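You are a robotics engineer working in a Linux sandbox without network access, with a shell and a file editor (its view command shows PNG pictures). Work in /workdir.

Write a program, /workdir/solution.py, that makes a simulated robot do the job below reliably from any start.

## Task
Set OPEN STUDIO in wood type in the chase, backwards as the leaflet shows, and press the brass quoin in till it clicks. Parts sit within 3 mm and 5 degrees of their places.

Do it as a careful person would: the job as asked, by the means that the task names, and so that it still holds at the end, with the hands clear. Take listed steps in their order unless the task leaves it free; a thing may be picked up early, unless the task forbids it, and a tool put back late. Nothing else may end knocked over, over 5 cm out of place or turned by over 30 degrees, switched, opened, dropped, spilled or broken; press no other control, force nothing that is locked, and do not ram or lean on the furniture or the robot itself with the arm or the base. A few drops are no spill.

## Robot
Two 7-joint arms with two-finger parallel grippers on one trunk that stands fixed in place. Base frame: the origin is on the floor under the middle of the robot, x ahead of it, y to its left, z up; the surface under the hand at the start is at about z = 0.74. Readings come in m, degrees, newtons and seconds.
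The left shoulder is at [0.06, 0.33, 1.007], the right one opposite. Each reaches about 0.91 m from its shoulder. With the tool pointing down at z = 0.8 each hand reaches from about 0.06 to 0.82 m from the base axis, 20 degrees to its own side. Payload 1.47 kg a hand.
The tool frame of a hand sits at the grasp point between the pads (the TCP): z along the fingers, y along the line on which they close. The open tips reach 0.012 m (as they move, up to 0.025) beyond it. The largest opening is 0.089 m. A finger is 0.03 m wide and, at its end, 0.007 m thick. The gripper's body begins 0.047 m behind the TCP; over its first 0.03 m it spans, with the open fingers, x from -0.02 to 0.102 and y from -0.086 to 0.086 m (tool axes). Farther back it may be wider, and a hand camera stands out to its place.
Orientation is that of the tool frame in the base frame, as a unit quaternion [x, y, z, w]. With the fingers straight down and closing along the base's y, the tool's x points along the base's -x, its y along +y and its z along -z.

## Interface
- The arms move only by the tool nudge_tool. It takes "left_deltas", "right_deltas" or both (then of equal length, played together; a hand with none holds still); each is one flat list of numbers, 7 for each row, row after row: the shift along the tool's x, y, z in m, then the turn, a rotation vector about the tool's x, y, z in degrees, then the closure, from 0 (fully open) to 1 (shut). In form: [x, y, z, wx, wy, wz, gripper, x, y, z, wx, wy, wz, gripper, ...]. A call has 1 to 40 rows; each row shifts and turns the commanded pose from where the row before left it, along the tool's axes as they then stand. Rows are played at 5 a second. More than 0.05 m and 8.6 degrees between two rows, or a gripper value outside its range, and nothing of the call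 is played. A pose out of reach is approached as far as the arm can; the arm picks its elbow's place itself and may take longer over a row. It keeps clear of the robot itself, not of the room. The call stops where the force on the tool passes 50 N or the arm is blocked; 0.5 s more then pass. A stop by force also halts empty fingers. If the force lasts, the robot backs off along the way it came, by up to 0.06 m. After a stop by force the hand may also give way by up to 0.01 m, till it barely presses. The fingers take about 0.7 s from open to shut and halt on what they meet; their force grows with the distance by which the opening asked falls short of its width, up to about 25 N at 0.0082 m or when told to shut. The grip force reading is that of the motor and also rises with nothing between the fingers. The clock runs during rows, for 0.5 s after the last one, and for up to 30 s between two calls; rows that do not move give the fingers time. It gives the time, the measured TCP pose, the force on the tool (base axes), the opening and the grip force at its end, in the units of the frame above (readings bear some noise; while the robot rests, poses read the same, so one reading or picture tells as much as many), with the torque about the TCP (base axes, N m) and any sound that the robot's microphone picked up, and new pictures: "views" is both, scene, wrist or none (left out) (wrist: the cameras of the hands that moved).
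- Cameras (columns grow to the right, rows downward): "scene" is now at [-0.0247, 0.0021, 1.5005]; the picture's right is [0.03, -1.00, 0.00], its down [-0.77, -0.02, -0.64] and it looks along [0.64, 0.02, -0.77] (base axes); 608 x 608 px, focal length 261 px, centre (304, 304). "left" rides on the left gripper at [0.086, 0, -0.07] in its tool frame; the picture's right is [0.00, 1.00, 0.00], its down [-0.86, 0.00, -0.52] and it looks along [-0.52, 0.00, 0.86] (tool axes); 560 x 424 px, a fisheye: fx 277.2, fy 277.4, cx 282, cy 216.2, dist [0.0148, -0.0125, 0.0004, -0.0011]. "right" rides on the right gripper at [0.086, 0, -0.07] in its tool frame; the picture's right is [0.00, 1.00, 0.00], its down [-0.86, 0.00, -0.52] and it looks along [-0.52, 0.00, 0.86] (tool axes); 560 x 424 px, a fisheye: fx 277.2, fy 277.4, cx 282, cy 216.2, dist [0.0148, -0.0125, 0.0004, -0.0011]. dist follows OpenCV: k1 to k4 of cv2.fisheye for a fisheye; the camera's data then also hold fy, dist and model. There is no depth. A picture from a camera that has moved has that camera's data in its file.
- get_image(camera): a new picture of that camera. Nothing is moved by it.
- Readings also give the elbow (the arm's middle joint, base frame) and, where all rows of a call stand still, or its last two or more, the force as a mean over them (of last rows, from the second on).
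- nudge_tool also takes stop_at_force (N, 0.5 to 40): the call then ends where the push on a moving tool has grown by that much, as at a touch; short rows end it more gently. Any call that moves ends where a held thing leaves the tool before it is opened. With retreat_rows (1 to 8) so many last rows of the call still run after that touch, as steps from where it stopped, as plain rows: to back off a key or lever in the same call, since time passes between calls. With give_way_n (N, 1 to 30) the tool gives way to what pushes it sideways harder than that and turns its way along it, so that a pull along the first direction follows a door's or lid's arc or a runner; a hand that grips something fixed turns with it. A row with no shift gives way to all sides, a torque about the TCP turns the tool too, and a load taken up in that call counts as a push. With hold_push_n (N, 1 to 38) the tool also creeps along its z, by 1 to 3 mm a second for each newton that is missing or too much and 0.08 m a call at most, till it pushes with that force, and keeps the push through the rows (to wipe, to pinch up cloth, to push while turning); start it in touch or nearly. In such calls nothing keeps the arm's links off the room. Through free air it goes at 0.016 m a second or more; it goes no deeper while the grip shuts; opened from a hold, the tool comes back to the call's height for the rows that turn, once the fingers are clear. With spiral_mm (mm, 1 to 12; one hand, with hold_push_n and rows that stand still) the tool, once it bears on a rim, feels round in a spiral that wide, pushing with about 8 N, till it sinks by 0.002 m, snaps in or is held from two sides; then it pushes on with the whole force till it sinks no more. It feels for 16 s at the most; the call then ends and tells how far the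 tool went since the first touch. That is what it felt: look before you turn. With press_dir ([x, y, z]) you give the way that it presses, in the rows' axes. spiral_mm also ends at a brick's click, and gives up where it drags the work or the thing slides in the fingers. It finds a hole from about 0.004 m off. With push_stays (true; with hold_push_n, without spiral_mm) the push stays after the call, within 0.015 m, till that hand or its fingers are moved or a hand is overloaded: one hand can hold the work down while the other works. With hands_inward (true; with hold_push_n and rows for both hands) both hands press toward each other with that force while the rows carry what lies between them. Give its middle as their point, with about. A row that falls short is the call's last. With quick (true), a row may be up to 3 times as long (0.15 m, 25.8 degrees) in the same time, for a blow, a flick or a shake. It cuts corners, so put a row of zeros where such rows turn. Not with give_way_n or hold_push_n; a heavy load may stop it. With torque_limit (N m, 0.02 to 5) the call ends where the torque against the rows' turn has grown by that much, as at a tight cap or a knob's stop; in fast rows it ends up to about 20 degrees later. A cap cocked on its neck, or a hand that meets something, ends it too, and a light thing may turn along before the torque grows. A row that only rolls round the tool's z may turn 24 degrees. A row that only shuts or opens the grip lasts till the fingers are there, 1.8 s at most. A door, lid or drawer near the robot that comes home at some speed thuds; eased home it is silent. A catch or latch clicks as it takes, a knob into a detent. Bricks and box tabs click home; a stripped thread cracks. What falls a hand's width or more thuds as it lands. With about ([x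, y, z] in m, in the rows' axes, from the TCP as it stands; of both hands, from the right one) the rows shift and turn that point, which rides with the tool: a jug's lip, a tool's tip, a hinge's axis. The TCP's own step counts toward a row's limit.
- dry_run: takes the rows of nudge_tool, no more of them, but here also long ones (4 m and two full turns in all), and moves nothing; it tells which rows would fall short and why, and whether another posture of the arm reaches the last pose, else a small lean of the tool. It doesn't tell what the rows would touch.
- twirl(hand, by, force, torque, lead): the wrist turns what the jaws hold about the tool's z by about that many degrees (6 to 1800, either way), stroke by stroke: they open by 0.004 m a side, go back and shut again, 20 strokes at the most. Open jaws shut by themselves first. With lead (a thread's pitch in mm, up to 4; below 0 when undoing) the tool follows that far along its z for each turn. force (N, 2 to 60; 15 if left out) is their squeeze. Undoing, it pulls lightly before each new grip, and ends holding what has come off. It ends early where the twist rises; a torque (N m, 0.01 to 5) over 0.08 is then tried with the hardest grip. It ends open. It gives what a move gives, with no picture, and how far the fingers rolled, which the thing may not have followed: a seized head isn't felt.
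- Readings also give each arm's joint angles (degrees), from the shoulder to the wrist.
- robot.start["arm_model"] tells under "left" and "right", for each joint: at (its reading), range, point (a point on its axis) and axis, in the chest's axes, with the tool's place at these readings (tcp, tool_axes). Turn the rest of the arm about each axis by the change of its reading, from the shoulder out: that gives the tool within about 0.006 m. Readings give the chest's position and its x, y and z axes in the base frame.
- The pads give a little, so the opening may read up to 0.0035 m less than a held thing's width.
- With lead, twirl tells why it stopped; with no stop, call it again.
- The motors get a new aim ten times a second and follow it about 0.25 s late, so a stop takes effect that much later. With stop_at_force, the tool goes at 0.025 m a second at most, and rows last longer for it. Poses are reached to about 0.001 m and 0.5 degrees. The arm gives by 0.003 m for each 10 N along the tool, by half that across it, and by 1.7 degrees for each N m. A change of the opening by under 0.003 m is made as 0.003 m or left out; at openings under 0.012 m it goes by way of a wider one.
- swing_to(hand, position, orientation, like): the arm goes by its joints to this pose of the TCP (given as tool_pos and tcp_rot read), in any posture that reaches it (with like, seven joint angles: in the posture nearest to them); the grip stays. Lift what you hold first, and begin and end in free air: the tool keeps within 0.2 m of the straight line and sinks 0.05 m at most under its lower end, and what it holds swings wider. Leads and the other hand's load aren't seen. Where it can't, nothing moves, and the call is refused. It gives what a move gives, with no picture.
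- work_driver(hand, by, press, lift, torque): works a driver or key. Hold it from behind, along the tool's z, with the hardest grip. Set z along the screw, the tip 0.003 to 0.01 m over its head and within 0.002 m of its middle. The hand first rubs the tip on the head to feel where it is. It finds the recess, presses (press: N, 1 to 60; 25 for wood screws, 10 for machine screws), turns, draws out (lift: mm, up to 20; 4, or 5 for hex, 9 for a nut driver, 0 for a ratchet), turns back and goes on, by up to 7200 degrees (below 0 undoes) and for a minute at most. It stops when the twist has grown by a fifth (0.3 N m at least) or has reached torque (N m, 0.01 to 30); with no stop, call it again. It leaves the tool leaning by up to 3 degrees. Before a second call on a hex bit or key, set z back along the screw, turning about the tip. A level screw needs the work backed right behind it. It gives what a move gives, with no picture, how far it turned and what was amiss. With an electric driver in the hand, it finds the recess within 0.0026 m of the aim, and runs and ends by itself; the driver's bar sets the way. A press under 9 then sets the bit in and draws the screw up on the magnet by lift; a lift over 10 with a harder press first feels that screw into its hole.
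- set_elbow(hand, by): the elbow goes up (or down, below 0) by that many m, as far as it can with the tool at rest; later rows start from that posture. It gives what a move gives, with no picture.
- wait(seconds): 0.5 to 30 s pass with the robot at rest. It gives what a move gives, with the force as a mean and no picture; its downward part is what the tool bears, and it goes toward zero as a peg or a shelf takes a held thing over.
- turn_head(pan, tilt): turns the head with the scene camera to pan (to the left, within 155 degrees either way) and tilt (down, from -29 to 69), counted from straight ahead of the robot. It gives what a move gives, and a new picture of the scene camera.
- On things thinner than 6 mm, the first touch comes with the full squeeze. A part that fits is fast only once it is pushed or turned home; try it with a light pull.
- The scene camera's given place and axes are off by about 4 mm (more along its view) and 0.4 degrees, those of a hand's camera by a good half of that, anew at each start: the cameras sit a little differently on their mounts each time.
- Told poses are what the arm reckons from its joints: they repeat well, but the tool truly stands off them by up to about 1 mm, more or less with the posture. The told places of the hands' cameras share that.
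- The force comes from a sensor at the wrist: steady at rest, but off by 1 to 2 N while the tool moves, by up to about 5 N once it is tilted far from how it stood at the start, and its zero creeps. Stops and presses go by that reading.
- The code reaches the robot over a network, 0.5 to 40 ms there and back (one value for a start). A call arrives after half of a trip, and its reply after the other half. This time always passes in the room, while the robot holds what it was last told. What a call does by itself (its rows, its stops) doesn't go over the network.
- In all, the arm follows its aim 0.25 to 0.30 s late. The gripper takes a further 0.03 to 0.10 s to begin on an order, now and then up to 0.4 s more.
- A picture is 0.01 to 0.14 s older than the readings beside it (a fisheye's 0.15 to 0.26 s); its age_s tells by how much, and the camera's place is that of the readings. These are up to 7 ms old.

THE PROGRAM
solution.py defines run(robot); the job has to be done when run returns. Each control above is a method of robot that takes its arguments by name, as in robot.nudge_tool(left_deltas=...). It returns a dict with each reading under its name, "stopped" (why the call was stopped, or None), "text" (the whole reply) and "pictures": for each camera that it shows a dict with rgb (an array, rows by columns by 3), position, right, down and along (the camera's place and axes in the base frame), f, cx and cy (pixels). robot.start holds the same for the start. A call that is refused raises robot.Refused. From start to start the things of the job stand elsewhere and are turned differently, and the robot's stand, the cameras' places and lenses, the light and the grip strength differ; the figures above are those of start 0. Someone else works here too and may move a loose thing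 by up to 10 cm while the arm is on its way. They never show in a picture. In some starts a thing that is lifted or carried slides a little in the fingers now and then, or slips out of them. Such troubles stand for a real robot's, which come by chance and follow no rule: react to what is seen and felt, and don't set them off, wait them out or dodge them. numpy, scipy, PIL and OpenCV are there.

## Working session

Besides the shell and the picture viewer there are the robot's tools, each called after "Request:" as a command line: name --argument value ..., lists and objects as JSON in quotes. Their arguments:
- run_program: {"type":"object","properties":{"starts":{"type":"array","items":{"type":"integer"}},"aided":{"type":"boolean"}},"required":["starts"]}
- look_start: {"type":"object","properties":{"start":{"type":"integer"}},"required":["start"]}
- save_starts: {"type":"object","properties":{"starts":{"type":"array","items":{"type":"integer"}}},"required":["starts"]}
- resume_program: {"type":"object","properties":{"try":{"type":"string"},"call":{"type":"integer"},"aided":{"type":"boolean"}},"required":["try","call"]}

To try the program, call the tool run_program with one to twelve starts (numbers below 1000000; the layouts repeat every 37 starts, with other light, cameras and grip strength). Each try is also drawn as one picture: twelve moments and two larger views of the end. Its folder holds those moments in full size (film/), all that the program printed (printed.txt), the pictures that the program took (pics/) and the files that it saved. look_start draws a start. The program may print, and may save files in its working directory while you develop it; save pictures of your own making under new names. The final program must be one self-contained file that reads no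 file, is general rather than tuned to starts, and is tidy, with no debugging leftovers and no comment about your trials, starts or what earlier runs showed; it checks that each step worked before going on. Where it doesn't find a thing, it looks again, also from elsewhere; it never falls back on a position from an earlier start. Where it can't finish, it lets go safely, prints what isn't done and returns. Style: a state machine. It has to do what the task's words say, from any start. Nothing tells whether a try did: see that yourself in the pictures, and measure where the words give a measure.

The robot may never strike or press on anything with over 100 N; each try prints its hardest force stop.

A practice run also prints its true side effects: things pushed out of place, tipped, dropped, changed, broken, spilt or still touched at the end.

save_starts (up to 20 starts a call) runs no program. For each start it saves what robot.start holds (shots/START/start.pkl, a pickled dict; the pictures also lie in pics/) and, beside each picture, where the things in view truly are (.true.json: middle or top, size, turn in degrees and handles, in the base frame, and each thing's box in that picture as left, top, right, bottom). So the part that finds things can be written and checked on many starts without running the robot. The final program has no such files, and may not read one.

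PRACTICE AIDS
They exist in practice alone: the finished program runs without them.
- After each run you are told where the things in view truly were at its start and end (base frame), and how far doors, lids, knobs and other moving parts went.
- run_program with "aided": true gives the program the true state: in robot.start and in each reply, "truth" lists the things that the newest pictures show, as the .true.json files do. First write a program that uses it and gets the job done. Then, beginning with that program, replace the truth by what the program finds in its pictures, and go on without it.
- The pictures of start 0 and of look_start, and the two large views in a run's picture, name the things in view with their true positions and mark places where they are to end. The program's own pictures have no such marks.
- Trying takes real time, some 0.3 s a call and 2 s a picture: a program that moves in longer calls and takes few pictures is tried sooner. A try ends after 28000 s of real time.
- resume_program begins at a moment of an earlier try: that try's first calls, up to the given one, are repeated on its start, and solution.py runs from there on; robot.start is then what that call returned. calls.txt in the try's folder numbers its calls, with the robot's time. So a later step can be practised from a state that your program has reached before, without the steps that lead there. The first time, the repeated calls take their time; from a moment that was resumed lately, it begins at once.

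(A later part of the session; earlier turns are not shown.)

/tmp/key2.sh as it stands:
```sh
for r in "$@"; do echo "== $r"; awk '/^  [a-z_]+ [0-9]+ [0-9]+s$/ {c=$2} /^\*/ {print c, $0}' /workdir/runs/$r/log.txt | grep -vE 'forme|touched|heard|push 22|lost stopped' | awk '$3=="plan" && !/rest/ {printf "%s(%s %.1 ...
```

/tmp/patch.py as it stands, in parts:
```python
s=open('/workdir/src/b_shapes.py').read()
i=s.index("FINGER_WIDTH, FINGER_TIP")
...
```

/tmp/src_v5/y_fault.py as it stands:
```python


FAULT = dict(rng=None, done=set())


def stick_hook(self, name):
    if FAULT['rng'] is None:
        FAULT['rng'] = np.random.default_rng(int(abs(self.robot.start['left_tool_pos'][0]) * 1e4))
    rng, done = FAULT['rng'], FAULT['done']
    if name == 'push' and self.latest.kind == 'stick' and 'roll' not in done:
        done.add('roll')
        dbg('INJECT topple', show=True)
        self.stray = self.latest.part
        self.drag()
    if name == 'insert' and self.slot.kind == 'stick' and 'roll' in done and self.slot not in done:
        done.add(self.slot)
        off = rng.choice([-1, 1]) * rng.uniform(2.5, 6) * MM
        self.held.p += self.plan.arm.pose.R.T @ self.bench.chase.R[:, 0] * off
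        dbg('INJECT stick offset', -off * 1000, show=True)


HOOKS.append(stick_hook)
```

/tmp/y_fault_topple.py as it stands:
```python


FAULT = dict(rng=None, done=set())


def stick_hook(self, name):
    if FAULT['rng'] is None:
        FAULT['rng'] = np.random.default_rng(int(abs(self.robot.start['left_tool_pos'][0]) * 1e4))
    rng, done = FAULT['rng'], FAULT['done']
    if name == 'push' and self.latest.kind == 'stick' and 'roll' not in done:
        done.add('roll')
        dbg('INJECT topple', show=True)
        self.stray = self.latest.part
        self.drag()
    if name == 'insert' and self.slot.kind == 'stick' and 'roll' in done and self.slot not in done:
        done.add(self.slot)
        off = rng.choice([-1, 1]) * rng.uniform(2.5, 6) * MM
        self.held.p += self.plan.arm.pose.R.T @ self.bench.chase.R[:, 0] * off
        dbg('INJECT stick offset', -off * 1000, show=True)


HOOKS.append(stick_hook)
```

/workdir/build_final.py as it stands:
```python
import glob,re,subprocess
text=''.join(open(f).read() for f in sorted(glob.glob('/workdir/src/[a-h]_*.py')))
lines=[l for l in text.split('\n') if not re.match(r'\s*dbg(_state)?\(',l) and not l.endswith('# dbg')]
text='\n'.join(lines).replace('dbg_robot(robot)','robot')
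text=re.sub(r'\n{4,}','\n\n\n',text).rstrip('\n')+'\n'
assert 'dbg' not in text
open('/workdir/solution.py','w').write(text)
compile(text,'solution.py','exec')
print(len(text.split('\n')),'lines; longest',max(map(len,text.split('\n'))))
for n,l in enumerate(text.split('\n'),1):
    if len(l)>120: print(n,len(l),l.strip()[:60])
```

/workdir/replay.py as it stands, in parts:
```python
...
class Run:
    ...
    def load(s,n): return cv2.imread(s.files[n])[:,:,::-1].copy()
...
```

```bash
cd /workdir && cp src/y_fault.py /tmp/y_fault_topple.py && sed 's/^SEED, CHANCE = 1, .*/SEED, CHANCE = 5, {"": 0.2, "stick": 0.5, "quoin": 0.5}/' /tmp/y_fault_drop.py > src/y_fault.py && sh build_fault.sh && tail -30 solution.py | head -12
```

```text
                rows = np.vstack([rows, np.zeros((6, 7))])[:k + 6]
                rows[:, 6] = 1
                rows[k:k + 2, 6] = 1 - (width + 0.004) / FULL_GAP
                rows[k + 3:, :6] = 0
                dbg('INJECT drop', self.slot.kind, share, show=True)
                return {**kw, key: rows.ravel().tolist()}
            self.robot.fault = fault
    if name == 'insert' and self.slot.kind == 'quoin' and 'quoin' not in FAULT['done'] and False:
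        FAULT['done'].add('quoin')
        off = rng.choice([-1, 1]) * rng.uniform(2, 3) * MM
        self.held.p += self.plan.arm.pose.R.T @ self.bench.chase.R[:, 0] * off
        dbg('INJECT quoin offset', off * 1000, show=True)
```

Request:
run_program --starts '[76,79,85]'

```text
start 76: the program ran to its end; ended at 1083 s after 394 calls; force stops 0; side effects: none; picture: runs/021_start76/film.png
truly, at the start (base frame, m): wooden spacer middle [0.674, -0.071, 0.761], turned -179.0 degrees; letter o type middle [0.636, -0.513, 0.764], turned -18.0 degrees; letter p type middle [0.725, 0.017, 0.764], turned 15.0 degrees; letter e type middle [0.723, -0.284, 0.764], turned -34.0 degrees; letter n type middle [0.527, 0.183, 0.764], turned -11.0 degrees; wooden spacer middle [0.413, -0.33, 0.749], turned 149.0 degrees; furniture stick middle [0.705, 0.095, 0.761], turned 171.0 degrees; letter s type middle [0.591, 0.001, 0.764], turned -31.0 degrees; letter t type middle [0.719, -0.446, 0.764], turned -113.0 degrees; letter u type middle [0.508, -0.559, 0.764], turned 117.0 degrees; letter d type middle [0.392, 0.085, 0.752], turned -159.0 degrees; letter i type middle [0.71, -0.363, 0.764], turned 113.0 degrees; letter o type middle [0.511, 0.019, 0.764], turned 49.0 degrees; furniture stick middle [0.64, -0.39, 0.761], turned -89.0 degrees; spring quoin middle [0.714, -0.187, 0.763], turned -43.0 degrees; iron chase middle [0.54, -0.17, 0.759], turned -90.0 degrees
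truly, at the end (base frame, m): wooden spacer middle [0.586, -0.239, 0.765], turned 90.0 degrees; letter o type middle [0.53, -0.107, 0.768], turned -90.0 degrees; letter p type middle [0.586, -0.184, 0.768], turned -90.0 degrees; letter e type middle [0.586, -0.157, 0.768], turned -90.0 degrees; letter n type middle [0.586, -0.129, 0.768], turned -90.0 degrees; wooden spacer middle [0.586, -0.102, 0.765], turned -90.0 degrees; furniture stick middle [0.502, -0.17, 0.765], turned 90.0 degrees; letter s type middle [0.53, -0.236, 0.768], turned 90.0 degrees; letter t type middle [0.53, -0.21, 0.768], turned -90.0 degrees; letter u type middle [0.53, -0.182, 0.768], turned -90.0 degrees; letter d type middle [0.53, -0.152, 0.768], turned -90.0 degrees; letter i type middle [0.53, -0.13, 0.768], turned 90.0 degrees; letter o type middle [0.586, -0.213, 0.768], turned 90.0 degrees; furniture stick middle [0.558, -0.169, 0.765], turned 90.0 degrees; spring quoin middle [0.484, -0.17, 0.767], turned -90.0 degrees; watercolour block middle [0.48, -0.7, 0.748], turned -105.0 degrees
The forme is set and the quoin has clicked.

start 79: the program ran to its end; ended at 1341 s after 475 calls; force stops 0; side effects: none; picture: runs/021_start79/film.png
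truly, at the start (base frame, m): wooden spacer middle [0.682, 0.267, 0.761], turned -2.0 degrees; letter o type middle [0.636, -0.33, 0.764], turned 176.0 degrees; letter p type middle [0.854, 0.116, 0.764], turned 134.0 degrees; letter e type middle [0.71, 0.089, 0.764], turned -152.0 degrees; letter n type middle [0.575, 0.215, 0.752], turned -141.0 degrees; wooden spacer middle [0.745, -0.214, 0.761], turned -101.0 degrees; furniture stick middle [0.776, 0.262, 0.761], turned 116.0 degrees; letter s type middle [0.577, 0.105, 0.752], turned -13.0 degrees; letter t type middle [0.829, -0.304, 0.764], turned 169.0 degrees; letter u type middle [0.544, -0.166, 0.752], turned 12.0 degrees; letter d type middle [0.575, 0.276, 0.752], turned -173.0 degrees; letter i type middle [0.555, -0.414, 0.752], turned -27.0 degrees; letter o type middle [0.548, -0.046, 0.752], turned -6.0 degrees; furniture stick middle [0.717, -0.403, 0.761], turned 73.0 degrees; spring quoin middle [0.852, -0.025, 0.763], turned 98.0 degrees; iron chase middle [0.69, -0.07, 0.759], turned -90.0 degrees
truly, at the end (base frame, m): wooden spacer middle [0.736, -0.002, 0.765], turned 90.0 degrees; letter o type middle [0.736, -0.113, 0.768], turned 90.0 degrees; letter p type middle [0.736, -0.084, 0.768], turned -90.0 degrees; letter e type middle [0.736, -0.057, 0.768], turned -90.0 degrees; letter n type middle [0.736, -0.029, 0.768], turned 90.0 degrees; wooden spacer middle [0.736, -0.139, 0.765], turned -90.0 degrees; furniture stick middle [0.652, -0.071, 0.765], turned 90.0 degrees; letter s type middle [0.68, -0.136, 0.768], turned 90.0 degrees; letter t type middle [0.68, -0.11, 0.768], turned -90.0 degrees; letter u type middle [0.68, -0.082, 0.768], turned -90.0 degrees; letter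 d type middle [0.68, -0.052, 0.768], turned -90.0 degrees; letter i type middle [0.68, -0.03, 0.768], turned -90.0 degrees; letter o type middle [0.68, -0.007, 0.768], turned -90.0 degrees; furniture stick middle [0.708, -0.07, 0.765], turned -90.0 degrees; spring quoin middle [0.634, -0.07, 0.767], turned -90.0 degrees; watercolour block middle [0.63, -0.6, 0.748], turned -105.0 degrees
The forme is set and the quoin has clicked.

start 85: the program ran to its end; ended at 1257 s after 447 calls; force stops 0; side effects: none; picture: runs/021_start85/film.png
truly, at the start (base frame, m): wooden spacer middle [0.625, 0.208, 0.761], turned -108.0 degrees; letter o type middle [0.787, -0.402, 0.764], turned -106.0 degrees; letter p type middle [0.765, 0.037, 0.764], turned -80.0 degrees; letter e type middle [0.542, -0.534, 0.764], turned 46.0 degrees; letter n type middle [0.452, -0.072, 0.752], turned -171.0 degrees; wooden spacer middle [0.475, -0.336, 0.749], turned 97.0 degrees; furniture stick middle [0.707, 0.158, 0.761], turned 83.0 degrees; letter s type middle [0.538, 0.178, 0.764], turned -133.0 degrees; letter t type middle [0.477, -0.388, 0.752], turned 104.0 degrees; letter u type middle [0.472, -0.545, 0.752], turned -55.0 degrees; letter d type middle [0.487, 0.015, 0.758], turned -17.0 degrees; letter i type middle [0.668, -0.519, 0.764], turned 166.0 degrees; letter o type middle [0.727, -0.045, 0.764], turned -176.0 degrees; furniture stick middle [0.597, -0.42, 0.761], turned -11.0 degrees; spring quoin middle [0.706, -0.32, 0.763], turned -37.0 degrees; iron chase middle [0.59, -0.17, 0.759], turned -90.0 degrees
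truly, at the end (base frame, m): wooden spacer middle [0.636, -0.239, 0.765], turned 90.0 degrees; letter o type middle [0.58, -0.107, 0.768], turned 90.0 degrees; letter p type middle [0.636, -0.184, 0.768], turned -90.0 degrees; letter e type middle [0.636, -0.157, 0.768], turned -90.0 degrees; letter n type middle [0.636, -0.129, 0.768], turned 90.0 degrees; wooden spacer middle [0.636, -0.101, 0.765], turned -90.0 degrees; furniture stick middle [0.552, -0.169, 0.765], turned -90.0 degrees; letter s type middle [0.58, -0.236, 0.768], turned 90.0 degrees; letter t type middle [0.58, -0.21, 0.768], turned -90.0 degrees; letter u type middle [0.58, -0.182, 0.768], turned -90.0 degrees; letter d type middle [0.58, -0.152, 0.768], turned -90.0 degrees; letter i type middle [0.58, -0.13, 0.768], turned 90.0 degrees; letter o type middle [0.636, -0.213, 0.768], turned 90.0 degrees; furniture stick middle [0.608, -0.169, 0.765], turned -90.0 degrees; spring quoin middle [0.534, -0.17, 0.767], turned 90.0 degrees; watercolour block middle [0.53, -0.7, 0.748], turned -105.0 degrees
The forme is set and the quoin has clicked.
```

```bash
cd /workdir && cat /tmp/key3.sh; sh /tmp/key3.sh 021_start76 021_start79 021_start85 2>&1 | cut -c1-220 | head -120
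```

```text
sh /tmp/key2.sh "$@" | grep -v 'lost None 0.00' | sed -E 's/([A-Za-z]+\([lr] [0-9.]+\) )+//' | python3 -c "
import sys,re
out=[];last=''
for l in sys.stdin:
    l=l.strip().replace(' * ',' ')
    if l.startswith('=='): out.append('\n'+l); continue
    if not l: continue
    m=re.match(r'(\d+) (around \d|chase).*?(?:found)?((?: [A-Za-z]+(?:/\d+)?)*)$',l)
    if m:
        w=[x for x in m[3].split() if x!='found']; l=m[1]+' '+m[2]+' n=%d '%len(w)+' '.join(x for x in w if '/' in x)
    m=re.match(r'(\d+) plan (\w+) (\w)\w+ (\S+)',l)
    if m: l='%s rest %s %s %s'%m.groups()
    if 'SHORT' in l:
        l=l.split()[0]+' SHORT'
        if l==last: continue
    if 'in hand' in l: l=l[:32]
    last=l; out.append(l[:70])
print('|'.join(out))
"

== 021_start76|3 chase n=15 I/180|73 INJECT drop E 0.75|80 chase n=12 E/90|98 rest E l 9.17|134 lower False [ 0.076 -0.247 -0.612]|172 INJECT drop stick 0.27|175 around 4 n=9 |185 INJECT stick offset 3.02|267 around 4 n=
== 021_start79|3 chase n=15 |40 lower False [ 0.1 -0.0  1.4]|53 rest P l 11.08|56 not there|57 around 4 n=13 |61 rest P l 9.35|77 INJECT drop P 0.87|80 around 4 n=13 P/90|84 rest P r 28.71|85 not there|90 chase n=13 P/90
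== 021_start85|3 chase n=15 D/35|107 rest spacer r 6.81|140 INJECT stick offset 3.42|220 INJECT drop D 1|223 around 4 n=5 |227 rest D r 27.61|282 rest O r 8.01|315 INJECT drop stick 0.59|318 around 4 n=2 stick/90|322 res
```

View /workdir/runs/021_start79/film.png

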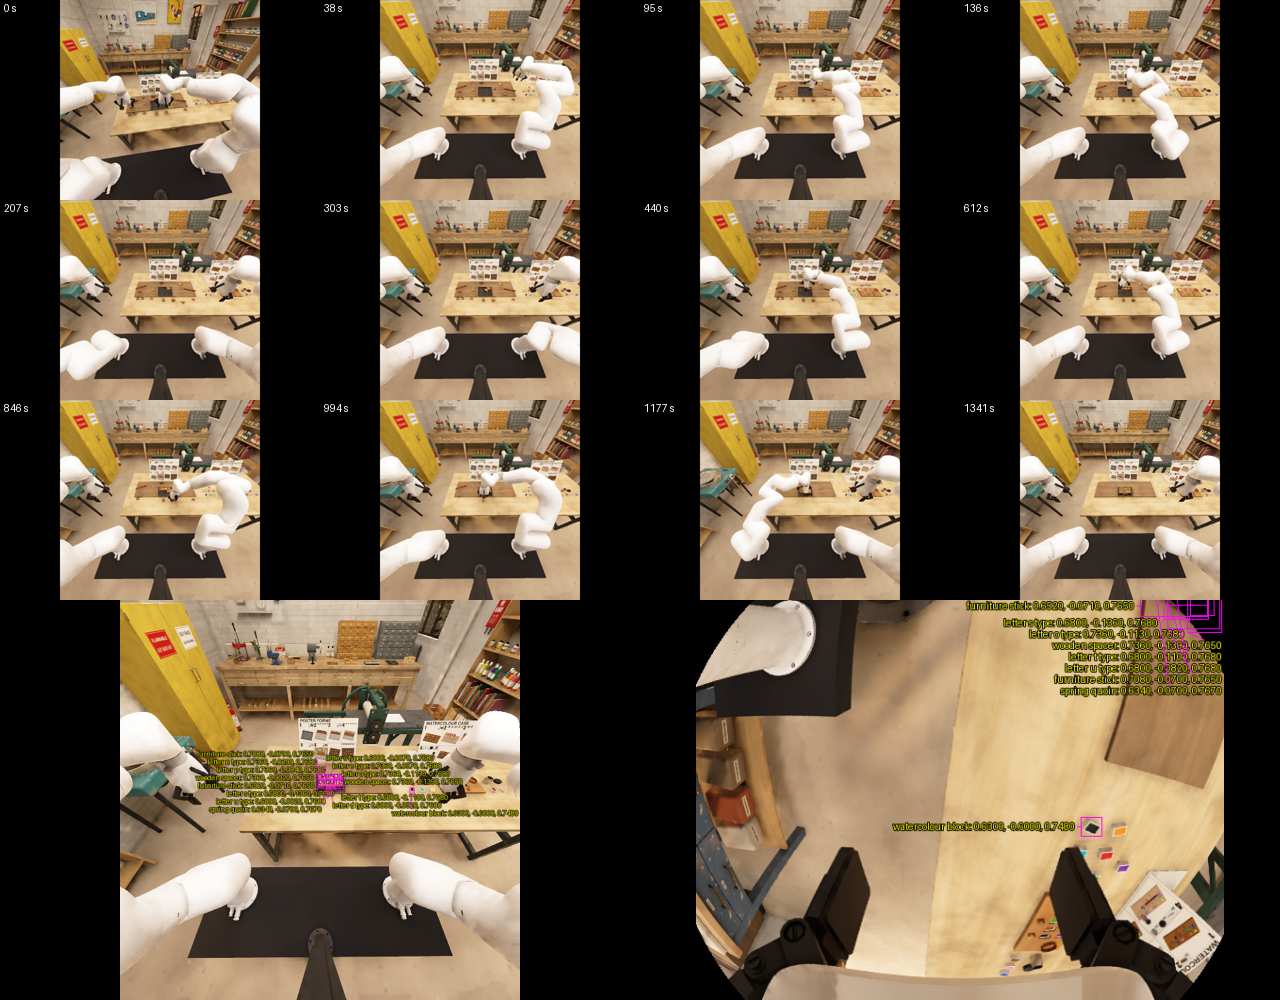

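```bash
cd /workdir && cat src/b_shapes.py; ls runs/021_start79/pics | head -30; ls runs/021_start79/pics | wc -l; ls shots | head -50
```

```text
# ------------------------------------------------------------------ shapes

DARK, PALE, RED, BRASS, GROUND = range(5)
CORNERS = np.array(list(itertools.product((-1, 1), repeat=3)), float)


def along(a, b, spacing, inset=0.0):
    """Evenly spread points between a and b, and their direction."""
    a, b = np.array(a, float), np.array(b, float)
    way = unit(b - a)
    a, b = a + inset * way, b - inset * way
    n = max(2, int(round(np.linalg.norm(b - a) / spacing)))
    return a + np.outer((np.arange(n) + 0.5) / n, b - a), way


class Shape:
    """Edge points to fit to pictures, and face points of known colour."""

    def __init__(self, size):
        self.half = np.array(size, float) / 2
        self.body = np.zeros((1, 3)), self.half[None]      # middles and half sizes of its boxes
        self.edge = np.zeros((0, 3))
        self.tangent = np.zeros((0, 3))
        self.beside = np.zeros((0, 2, 3))      # normals of the two faces at an edge
        self.to_light = np.zeros((0, 3))       # at the rim of a dark mark: the way out of it
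        self.relief = 0.0
        self.spot = np.zeros((0, 3))
        self.normal = np.zeros((0, 3))
        self.area = np.zeros(0)
        self.material = np.zeros(0, int)

    def add_edges(self, points, tangent, normal_a, normal_b, to_light=(0, 0, 0)):
        def each(v):
            return np.broadcast_to(np.array(v, float), points.shape)
        self.edge = np.vstack([self.edge, points])
        self.tangent = np.vstack([self.tangent, each(tangent)])
        self.beside = np.vstack([self.beside, np.stack([each(normal_a), each(normal_b)], 1)])
        self.to_light = np.vstack([self.to_light, each(to_light)])

    def add_box(self, low, high, spacing):
        middle, half = (np.array(low) + high) / 2, (np.array(high) - low) / 2
        axes = np.eye(3)
        for k, sa, sb in itertools.product(range(3), (-1, 1), (-1, 1)):
            a, b = sa * axes[(k + 1) % 3], sb * axes[(k + 2) % 3]
            ends = [middle + half * (a + b + s * axes[k]) for s in (-1, 1)]
            self.add_edges(*along(*ends, spacing, inset=1 * MM), a, b)

    def add_faces(self, low, high, material, spacing):
        """Spots on a box's faces; spacing is that on its top and that on the others."""
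        middle, half = (np.array(low) + high) / 2, (np.array(high) - low) / 2
        for normal in np.vstack([np.eye(3), -np.eye(3)]):
            counts = np.where(normal, 1, np.clip(np.round(2 * half / spacing[int(normal[2] < 1)]), 1, 24))
            grid = np.array(list(itertools.product(*[(2 * np.arange(n) + 1) / n - 1 for n in counts])))
            self.spot = np.vstack([self.spot, middle + half * (grid + normal)])
            self.normal = np.vstack([self.normal, np.tile(normal, (len(grid), 1))])
            self.area = np.append(self.area, np.full(len(grid), np.prod(2 * half[normal == 0] / MM) / len(grid)))
            self.material = np.append(self.material, np.full(len(grid), material))

    def edges_from(self, eye):
        """Indices and places of the edge points that face an eye (own frame)."""
        sight = unit(eye - self.edge)
        facing = np.einsum('nkj,nj->nk', self.beside, sight).max(1) > 0.12
        points = self.edge.copy()
        # A raised glyph has dark walls: where they face the eye, it ends at their foot.
        points[np.sum(self.to_light * sight, 1) > 0, 2] -= self.relief
        return np.flatnonzero(facing), points[facing]


def arc(x, y, radius, first, last):
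    angles = np.radians(np.linspace(first, last, 16))
    return [(x + radius * np.cos(a), y + radius * np.sin(a)) for a in angles]


def glyph_strokes(letter):
    """Centre lines (mm) of a letter's strokes, mirrored as on the type's face."""
    hook = arc(0, 8.6, 7.6, 160, -55)
    return {
        'O': [arc(0, 6, 10.2, 0, 180) + arc(0, -6, 10.2, 180, 360) + arc(0, 6, 10.2, 0, 10)],
        'P': [[(8.7, -19), (8.7, 19)], [(11.5, 16.2)] + arc(0.3, 7.2, 9, 90, 270) + [(8.7, -1.8)]],
        'E': [[(7.2, -19), (7.2, 19)], [(-10, 16.2), (10, 16.2)], [(-6.8, 0), (10, 0)], [(-10, -16.2), (10, -16.2)]],
        'N': [[(-10.7, -19), (-10.7, 19)], [(10.7, -19), (10.7, 19)], [(-10.5, -17.3), (10.5, 17.3)]],
        'S': [hook + [(-x, -y) for x, y in hook[::-1]]],
        'T': [[(-11, 16.2), (11, 16.2)], [(0, -19), (0, 19)]],
        'U': [[(-9.2, 19)] + arc(0, -7, 9.2, 180, 360) + [(9.2, 19)]],
        'D': [[(9.7, -19), (9.7, 19)],
              [(12.5, 16.2)] + arc(0.8, 5.7, 10.5, 90, 180) + arc(0.8, -5.7, 10.5, 180, 270) + [(12.5, -16.2)]],
        'I': [[(0, -19), (0, 19)]]}[letter]


def glyph_mask(letter):
    """The ink of a letter, drawn at 10 px a millimetre about the middle of 500 px."""
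    mask = np.zeros((500, 500), np.uint8)
    for stroke in glyph_strokes(letter):
        line = np.array(stroke, float)
        aside = unit(np.gradient(line, axis=0))[:, ::-1] * (-2.8, 2.8)
        for k in range(len(line) - 1):
            quad = np.vstack([(line + aside)[k:k + 2], (line - aside)[k:k + 2][::-1]])
            cv2.fillConvexPoly(mask, np.round(quad * 10 + 250).astype(np.int32), 1)
    return mask


def letter_shape(letter, width):
    shape = Shape((width, 42 * MM, 23 * MM))
    shape.relief = 3 * MM
    shape.add_box(-shape.half, shape.half - (0, 0, shape.relief), 1.5 * MM)
    shape.add_faces(-shape.half, shape.half - (0, 0, shape.relief), PALE, (2.8 * MM, 5 * MM))
    ink = glyph_mask(letter)
    inked = (shape.normal[:, 2] > 0) & (sample(ink, shape.spot[:, :2] / MM * 10 + 250) > 0)
    shape.material[inked] = DARK
    shape.spot[inked, 2] += 0.8 * shape.relief
    for outline in cv2.findContours(ink, cv2.RETR_LIST, cv2.CHAIN_APPROX_NONE)[0]:
        rim = np.column_stack([(outline[:, 0] - 250) * 0.1 * MM, np.full(len(outline), shape.half[2])])
        ahead, behind = unit(np.roll(rim, -10, 0) - rim), unit(rim - np.roll(rim, 10, 0))
        keep = (angle_between(ahead, behind) < 25) & (np.arange(len(rim)) % 14 == 0)
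        way = unit(ahead + behind)[keep]
        shape.add_edges(rim[keep], way, UP, UP, np.cross(UP, way))
    return shape


def block_shape(size, material):
    shape = Shape(np.array(size) * MM)
    shape.add_box(-shape.half, shape.half, 1.5 * MM)
    shape.add_faces(-shape.half, shape.half, material, (5 * MM, 5 * MM))
    return shape


def slit_shape(aside):
    """The quoin's dark slit, or its rim so far aside: along its top and down its ends, but not on its underside."""
    shape, (x, z) = Shape((56 * MM, 0, 22 * MM)), (28 * MM, 11 * MM)
    shape.add_edges(*along((-x, aside, z), (x, aside, z), 1.5 * MM, MM), UP, UP)
    for s in (-1, 1):
        shape.add_edges(*along((s * x, aside, 2 * MM - z), (s * x, aside, z), 1.5 * MM, MM), (s, 0, 0), (s, 0, 0))
    return shape


def quoin_shape():
    shape = block_shape((56, 20, 22), BRASS)
    for rim in (slit_shape(-1.2 * MM), slit_shape(1.2 * MM)):
        shape.add_edges(rim.edge, rim.tangent, rim.beside[:, 0], rim.beside[:, 1])
    return shape


def ends_shape(block, shift):
    """The last 20 mm at both ends of a long block, finely spotted and shifted outward."""
    shape, half = Shape(2 * block.half), np.array([10 * MM, *block.half[1:]])
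    for s in (-1, 1):
        middle = s * (block.half - half + (shift, 0, 0))
        shape.add_faces(middle - half, middle + half, block.material[0], (1 * MM, 2 * MM))
    return shape


LETTER_WIDTHS = dict(O=31, P=28, E=25, N=32, S=26, T=27, U=29, D=30, I=14)
SHAPES = {letter: letter_shape(letter, width * MM) for letter, width in LETTER_WIDTHS.items()}
SHAPES.update(spacer=block_shape((20, 42, 18), RED), stick=block_shape((157, 14, 18), RED), quoin=quoin_shape())
SLIT = slit_shape(0)
STICK_ENDS, BEYOND_STICK = ends_shape(SHAPES['stick'], 0), ends_shape(SHAPES['stick'], 20 * MM)

FINGER_WIDTH, FINGER_TIP, FINGER_BACK, PAD_LENGTH = 30 * MM, 6.5 * MM, 14.5 * MM, 38 * MM
FULL_GAP = 0.0888


def tip_reach(gap):
    """How far the fingertips stand beyond the TCP; the fingers swing on links."""
    side = 0.03547 - (FULL_GAP - gap) / 2
    return np.sqrt(0.055 ** 2 - side ** 2) - 0.0297


def open_fingers_shape():
    """The outline of the open fingers as the hand's camera sees it (tool frame)."""
    shape = Shape((0.03, 0.1, 0.04))
    near, tip = (1, 0, 0), (0, 0, 1)
    for s in (-1, 1):
        for a, b, out in (((11, 44.4, 10.5), (-12, 44.4, 10.5), tip),
                          ((-13.7, 44.4, 8), (-13.7, 44.4, -19), (-1, 0, 0)),
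                          ((15, 47, 10.5), (15, 50.5, 10.5), tip),
                          ((15, 51.6, 9), (15, 51.6, -4), (0, s, 0))):
            ends = np.array([a, b]) * (1, s, 1) * MM
            shape.add_edges(*along(*ends, 0.8 * MM), near, near, out)
    return shape


000_left.json
000_left.png
000_right.json
000_right.png
000_scene.json
000_scene.png
003_scene.json
003_scene.png
004_left.json
004_left.png
006_left.json
006_left.png
007_left.json
007_left.png
008_left.json
008_left.png
010_left.json
010_left.png
011_left.json
011_left.png
014_right.json
014_right.png
015_right.json
015_right.png
016_right.json
016_right.png
018_right.json
018_right.png
019_right.json
019_right.png
248
0
1
10
11
12
13
14
15
16
17
18
19
2
3
4
5
6
7
8
9
```

```bash
cd /workdir && python3 - <<'E'
import json,glob
f=sorted(glob.glob('shots/0/pics/*.true.json'))
print(f)
d=json.load(open(f[0]))
print(json.dumps(d)[:3500])
E
```

```text
['shots/0/pics/000_left.true.json', 'shots/0/pics/000_right.true.json', 'shots/0/pics/000_scene.true.json']
{"time_s": 0.0, "things": [{"name": "wooden spacer", "centre": [0.476, 0.289, 0.749], "size": [0.02, 0.042, 0.018], "yaw": 68.0, "tilt": 0, "foot_top_z": [0.74, 0.758], "box": [295, 160, 317, 189]}, {"name": "letter o type", "centre": [0.473, -0.32, 0.752], "size": [0.031, 0.042, 0.023], "yaw": -79.0, "tilt": 0, "foot_top_z": [0.74, 0.763], "box": [20, 173, 40, 197]}, {"name": "letter p type", "centre": [0.746, 0.142, 0.764], "size": [0.028, 0.042, 0.023], "yaw": -171.0, "tilt": 0, "foot_top_z": [0.752, 0.775], "box": [219, 287, 243, 304]}, {"name": "letter e type", "centre": [0.68, -0.275, 0.764], "size": [0.025, 0.042, 0.023], "yaw": 33.0, "tilt": 0, "foot_top_z": [0.752, 0.775], "box": [60, 253, 78, 272]}, {"name": "letter n type", "centre":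 [0.457, 0.066, 0.752], "size": [0.032, 0.042, 0.023], "yaw": 35.0, "tilt": 0, "foot_top_z": [0.74, 0.763], "box": [155, 150, 188, 182]}, {"name": "wooden spacer", "centre": [0.711, -0.069, 0.761], "size": [0.02, 0.042, 0.018], "yaw": -111.0, "tilt": 0, "foot_top_z": [0.752, 0.77], "box": [133, 268, 146, 289]}, {"name": "furniture stick", "centre": [0.651, 0.272, 0.761], "size": [0.157, 0.014, 0.018], "yaw": 177.0, "tilt": 0, "foot_top_z": [0.752, 0.77], "box": [287, 225, 300, 294]}, {"name": "letter s type", "centre": [0.436, 0.197, 0.752], "size": [0.026, 0.042, 0.023], "yaw": -126.0, "tilt": 0, "foot_top_z": [0.74, 0.763], "box": [233, 135, 263, 168]}, {"name": "letter t type", "centre": [0.675, -0.328, 0.764], "size": [0.027, 0.042, 0.023], "yaw": -88.0, "tilt": 0, "foot_top_z": [0.752, 0.775], "box": [46, 249, 63, 269]}, {"name": "letter u type", "centre": [0.528, -0.18, 0.764], "size": [0.029, 0.042, 0.023], "yaw": 70.0, "tilt": 0, "foot_top_z": [0.752, 0.775], "box": [64, 195, 82, 220]}, {"name": "letter d type", "centre": [0.438, -0.063, 0.752], "size": [0.03, 0.042, 0.023], "yaw": -15.0, "tilt": 0, "foot_top_z": [0.74, 0.763], "box": [94, 147, 121, 174]}, {"name": "letter i type", "centre": [0.638, -0.122, 0.764], "size": [0.014, 0.042, 0.023], "yaw": 130.0, "tilt": 0, "foot_top_z": [0.752, 0.775], "box": [99, 242, 120, 262]}, {"name": "letter o type", "centre": [0.619, 0.371, 0.764], "size": [0.031, 0.042, 0.023], "yaw": 63.0, "tilt": 0, "foot_top_z": [0.752, 0.775], "box": [332, 235, 359, 262]}, {"name": "furniture stick", "centre": [0.774, -0.191, 0.761], "size": [0.157, 0.014, 0.018], "yaw": 116.0, "tilt": 0, "foot_top_z": [0.752, 0.77], "box": [87, 277, 130, 309]}, {"name": "spring quoin", "centre": [0.766, 0.027, 0.763], "size": [0.056, 0.02, 0.022], "yaw":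 -107.0, "tilt": 0, "foot_top_z": [0.752, 0.774], "box": [182, 292, 197, 309]}, {"name": "iron chase", "centre": [0.59, 0.03, 0.759], "size": [0.191, 0.166, 0.014], "yaw": -90.0, "tilt": 0, "foot_top_z": [0.752, 0.766], "box": [112, 193, 220, 271]}]}
```

```bash
cd /workdir && ls runs/021_start79/pics/*.png | tail -8; ls /workdir/pics | head; ls /tmp/*leaf* 2>/dev/null; ls runs | head -5; python3 - <<'E'
import glob,cv2,numpy as np
fs=sorted(glob.glob('/workdir/runs/021_start79/pics/*.png'))
ims=[cv2.imread(f) for f in fs[-2:]]
print(fs[-2:],[i.shape for i in ims])
out=np.hstack([cv2.resize(i,None,fx=1.5,fy=1.5,interpolation=cv2.INTER_CUBIC) for i in ims])
cv2.imwrite('/tmp/o.png',out)
E
```

```text
runs/021_start79/pics/459_left.png
runs/021_start79/pics/499_right.png
runs/021_start79/pics/502_right.png
runs/021_start79/pics/509_right.png
runs/021_start79/pics/511_right.png
runs/021_start79/pics/515_right.png
runs/021_start79/pics/521_right.png
runs/021_start79/pics/528_right.png
/tmp/leaf.py
002_start1
003_start0
004_start0
005_start0
006_start1
['/workdir/runs/021_start79/pics/521_right.png', '/workdir/runs/021_start79/pics/528_right.png'] [(424, 560, 3), (424, 560, 3)]
```

View /tmp/o.png

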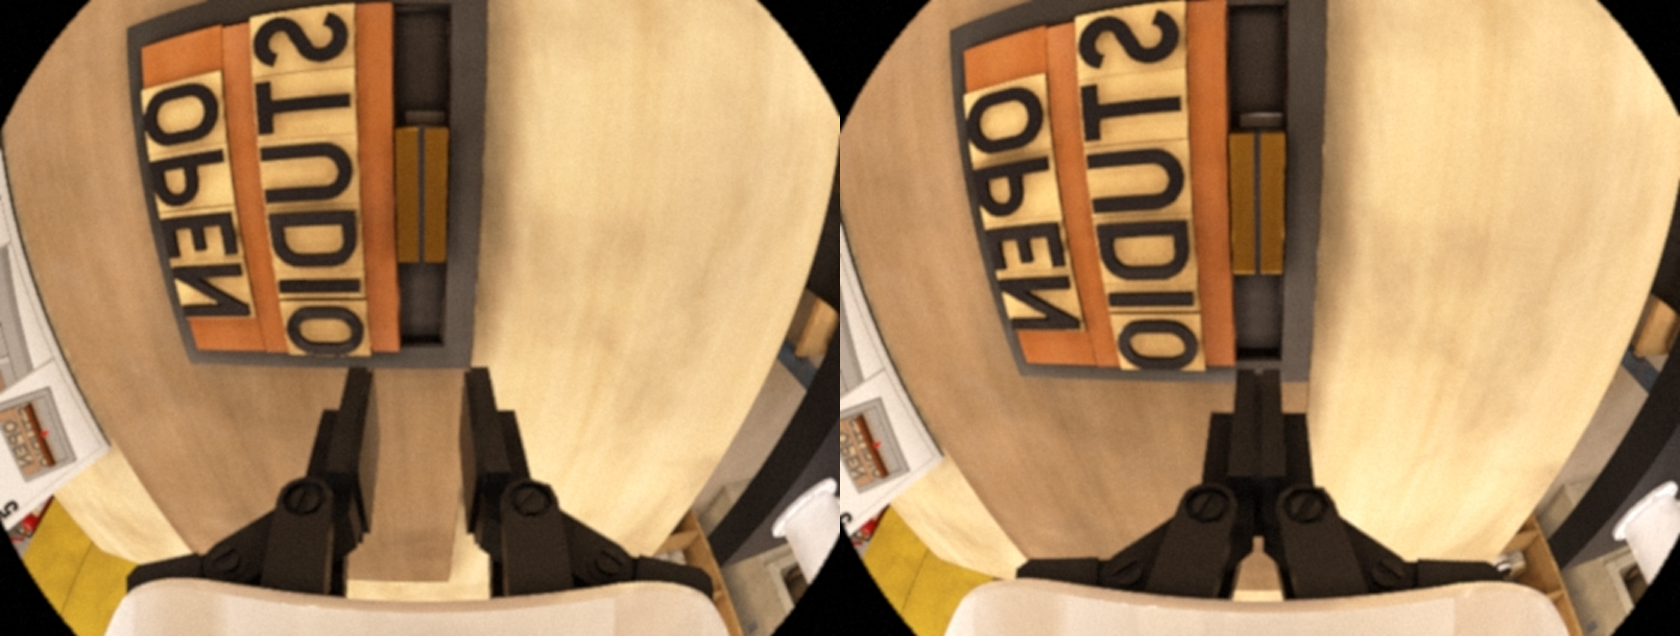

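```bash
cd /workdir && cat /tmp/leaf.py | head -40; python3 - <<'E'
import glob,cv2,numpy as np
fs=sorted(glob.glob('/workdir/runs/021_start79/pics/0[01]*.png'))
fs=[f for f in fs if 'scene' not in f][2:14]
ims=[cv2.imread(f) for f in fs]
for i,f in zip(ims,fs): cv2.putText(i,f.split('/')[-1],(5,20),0,0.6,(0,255,0),2)
rows=[np.hstack(ims[k:k+4]) for k in range(0,12,4)]
cv2.imwrite('/tmp/o.png',np.vstack(rows))
E
```

```text
import sys; sys.path.insert(0,'/workdir')
from dev import *
ims=[]
for s in STARTS:
    P,T,M=pictures(s); cx,cy=CH[s]
    res=0.001
    u,v=np.meshgrid((np.arange(900)-449.5)*res,-(np.arange(170)-84.5)*res)
    X=np.stack([cx+0.25+v,cy-u,0*u+0.74],-1)
    acc=np.zeros(u.shape+(3,)); w=np.zeros(u.shape)+1e-9
    for p in P:
        uv=p.project(X); ww=p.shows(uv)*np.linalg.norm(X-p.camera.p,axis=-1)**-30
        acc+=sample(p.rgb.astype(np.float32),uv)*ww[...,None]; w+=ww
    im=(acc/w[...,None]).astype(np.uint8)
    im[85,::4]=(255,0,0); im[35,::4]=(0,0,255); im[135,::4]=(0,0,255); im[::4,50::100]=(0,0,255); im[:2]=0
    ims.append(im)
    print(s,[(t['name'],(np.array(t['centre'])-(cx,cy,0)).round(3),t['size'],t['yaw']) for t in T if 'board' in t['name'] or 'leaf' in t['name']])
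vis.save('/tmp/a.png',np.hstack([np.vstack(ims[:5]),np.vstack(ims[5:])]))Traceback (most recent call last):
  File "<stdin>", line 7, in <module>
    return _nx.concatenate(arrs, 0, dtype=dtype, casting=casting)
           ~~~~~~~~~~~~~~~^^^^^^^^^^^^^^^^^^^^^^^^^^^^^^^^^^^^^^^
ValueError: all the input array dimensions except for the concatenation axis must match exactly, but along dimension 1, the array at index 0 has size 2240 and the array at index 2 has size 1680
```

View /tmp/o.png

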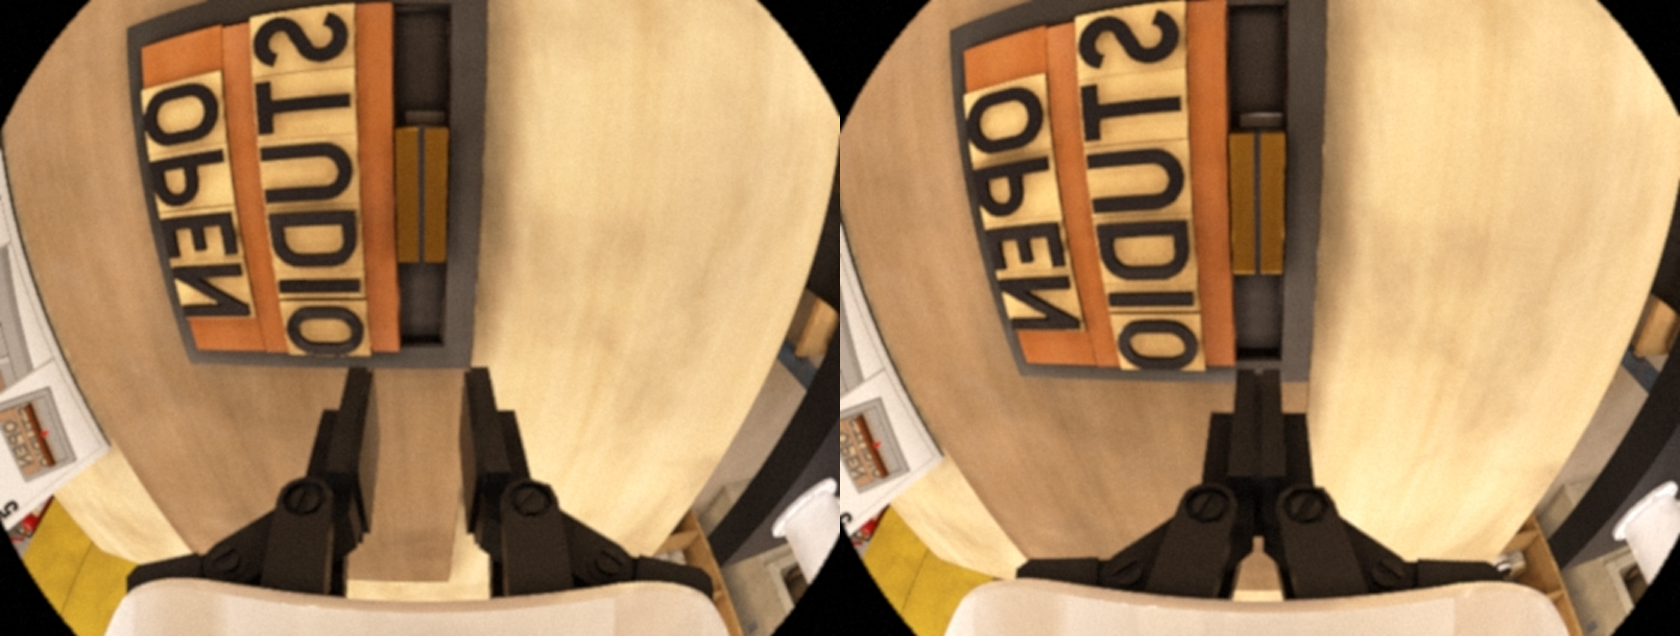

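```bash
cd /workdir && python3 - <<'E'
import glob,cv2,numpy as np,json
# rectify the leaflet plane from the closest hand pictures of recent runs
import os
best=[]
for run in sorted(glob.glob('runs/02[01]_*')):
    for f in sorted(glob.glob(run+'/pics/*_[lr]*.png'))[:200]:
        j=json.load(open(f[:-4]+'.json'))
        best.append((run,f,j))
print(best[0][2])
E
```

```text
{'position': [0.2869, 0.2747, 1.1574], 'right': [-0.0003, 1.0, 0.0001], 'down': [0.8557, 0.0002, 0.5174], 'along': [0.5174, 0.0002, -0.8557], 'f': 277.2, 'cx': 282.0, 'cy': 216.2, 'fy': 277.4, 'dist': [0.0148, -0.0125, 0.0004, -0.0011], 'model': 'fisheye', 'age_s': 0.229}
```

```bash
cd /workdir && grep -n "def leaflet_box" -A8 src/e_bench.py; python3 - <<'E'
import glob,cv2,numpy as np,json
run='runs/021_start79'; c=np.array([0.69+0.25,-0.07,0.85])
sc=[]
for f in sorted(glob.glob(run+'/pics/*_[lr]*.png')):
    j=json.load(open(f[:-4]+'.json'))
    d=c-np.array(j['position']); n=np.linalg.norm(d)
    ang=np.degrees(np.arccos(d@np.array(j['along'])/n))
    sc.append((n+ang*0.008,n,ang,f))
sc.sort()
print(sc[:4])
ims=[cv2.resize(cv2.imread(s[3]),None,fx=1.6,fy=1.6,interpolation=cv2.INTER_CUBIC) for s in sc[:2]]
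cv2.imwrite('/tmp/o2.png',np.hstack(ims))
E
```

```text
258:    def leaflet_box(self):
259-        half = np.array([LEAFLET_SIZE[0] / 2 + 0.04, 0.05, LEAFLET_SIZE[1] / 2])
260-        return self.leaflet @ Pose((0, 0, 0), turn((1, 0, 0), -LEAFLET_LEAN)) @ Pose((0, *half[1:])), half
261-
262-    def overlap(self, shape, places, axes, but=None):
263-        """For many poses of a part, how far it would reach into one that is set."""
264-        boxes = [part.box for part in self.in_forme if part is not but]
265-        return -clearance(places, axes, shape.body, boxes)
266-
[(np.float64(0.5246661138666485), np.float64(0.16059100223860612), np.float64(45.5093889535053), 'runs/021_start79/pics/502_right.png'), (np.float64(0.5352306324045532), np.float64(0.3341380702643744), np.float64(25.136570267522337), 'runs/021_start79/pics/008_left.png'), (np.float64(0.5352319543841547), np.float64(0.193452448937717), np.float64(42.722438180804716), 'runs/021_start79/pics/123_right.png'), (np.float64(0.5427602565587882), np.float64(0.31586536688912253), np.float64(28.36186120870821), 'runs/021_start79/pics/018_right.png')]
```

View /tmp/o2.png

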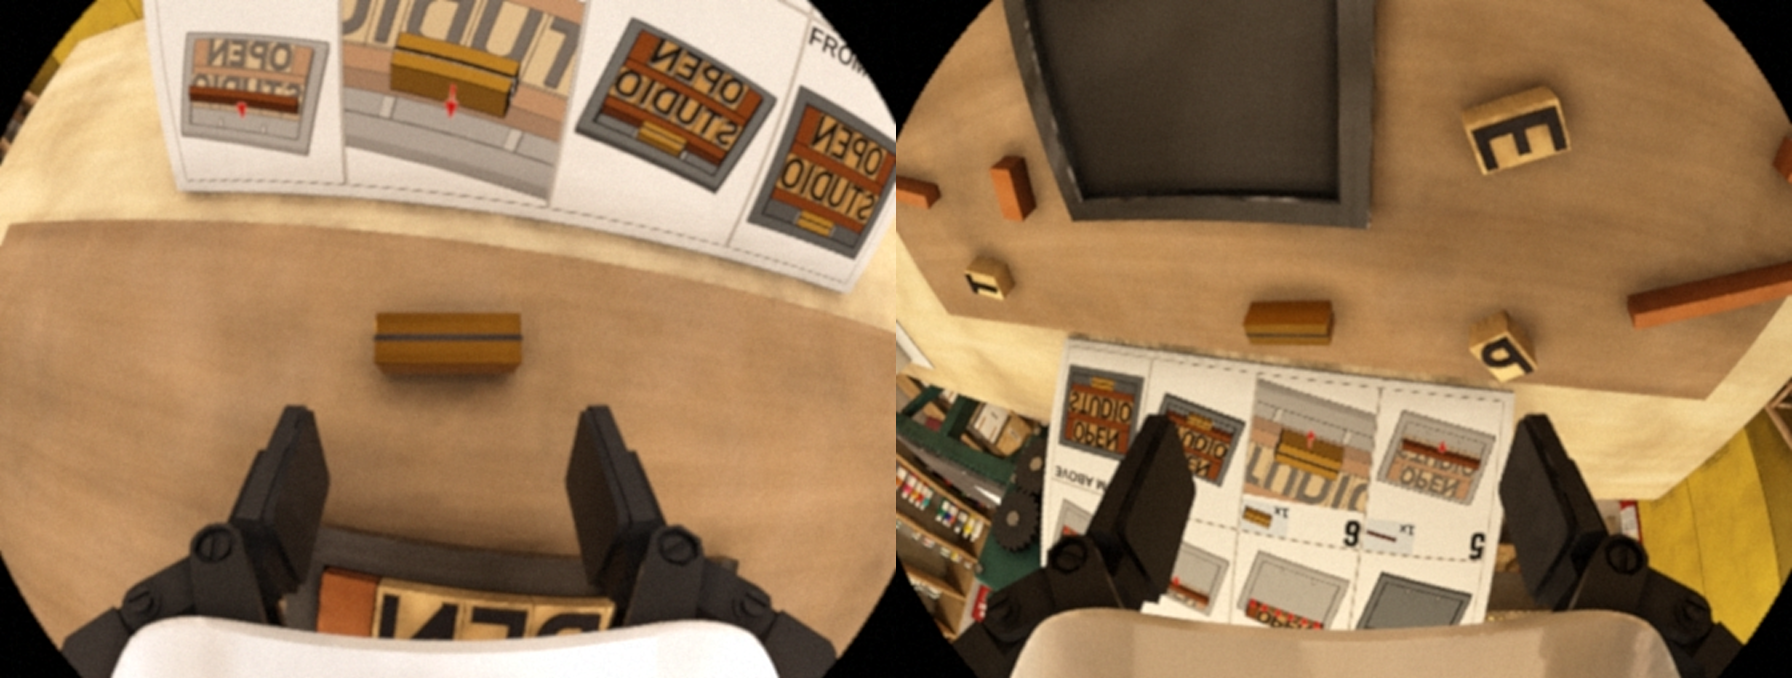

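```bash
cd /workdir && rm -rf /tmp/src_v7 && cp -r src /tmp/src_v7 && python3 build_final.py && python3 /tmp/lint.py; wc -l solution.py; grep -n -i -E "dbg|inject|debug|truth|open\(|pickle|import |trial|start [0-9]|run [0-9]" solution.py; grep -n "#" solution.py | cut -c1-170; md5sum solution.py
```

```text
2177 lines; longest 120
never used __matmul__
attrs never read set()
2176 solution.py
7:import collections
8:import functools
9:import itertools
10:import re
12:import cv2
13:import numpy as np
14:from scipy.spatial.transform import Rotation
74:# ------------------------------------------------------------------ shapes
94:        self.body = np.zeros((1, 3)), self.half[None]      # middles and half sizes of its boxes
97:        self.beside = np.zeros((0, 2, 3))      # normals of the two faces at an edge
98:        self.to_light = np.zeros((0, 3))       # at the rim of a dark mark: the way out of it
137:        # A raised glyph has dark walls: where they face the eye, it ends at their foot.
255:# ---------------------------------------------------------------- pictures
257:# A colour is (lightness, red over green, green over blue) in logarithms, taken against the board's.
258:# Each material: its range of lightness; mean, slope with lightness and spread of either hue; its weight.
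389:# ------------------------------------------------------ fitting to pictures
473:# ------------------------------------------------------ what is on the bench
495:CHASE = slab_shape(CHASE_OUTER, -CHASE_FLOOR, CHASE_WALL - 1.1 * MM, 2 * MM)      # its rim is bevelled
678:        self.doubtful = False       # whether the chase may not be where it's thought to be
752:    # ---- the fixed things
769:        # Two cameras never quite agree, which would show as a false height: each tells it by itself.
812:    # ---- the loose parts
1016:    # ---- the forme
1103:# ---------------------------------------------------------------- the arms
1286:            # The arm still aims at the end and would spring there once it's free: take that back.
1313:# ---------------------------------------------------------------- planning
1419:    # ---- straight into the slot
1464:    # ---- by way of a free spot
1580:# ------------------------------------------------------- the state machine
1582:TOUCH = 2.5         # N; the chase slides at about twice that
1593:        self.busy = None            # the arm that is over the bench
1595:        self.held = None            # the held part's pose in the tool's frame
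1596:        self.latest = None          # the slot that was filled last
1597:        self.slope = 0.0            # how the stick that was set last rises to the right
1598:        self.stray = None           # a part that lies in the chase where no grip fits
1599:        self.spot = None            # where to look for a part that has gone astray
1600:        self.empty_spots = []       # where a close look didn't bear a part out
1648:    # ---- moving about
1739:    # ---- states: finding things
1879:    # ---- states: taking a part
1952:    # ---- states: putting a part down
2141:    # ---- states: locking up
97a2a5f7d4d7b6d3a2ffa99e898822c7  solution.py
```

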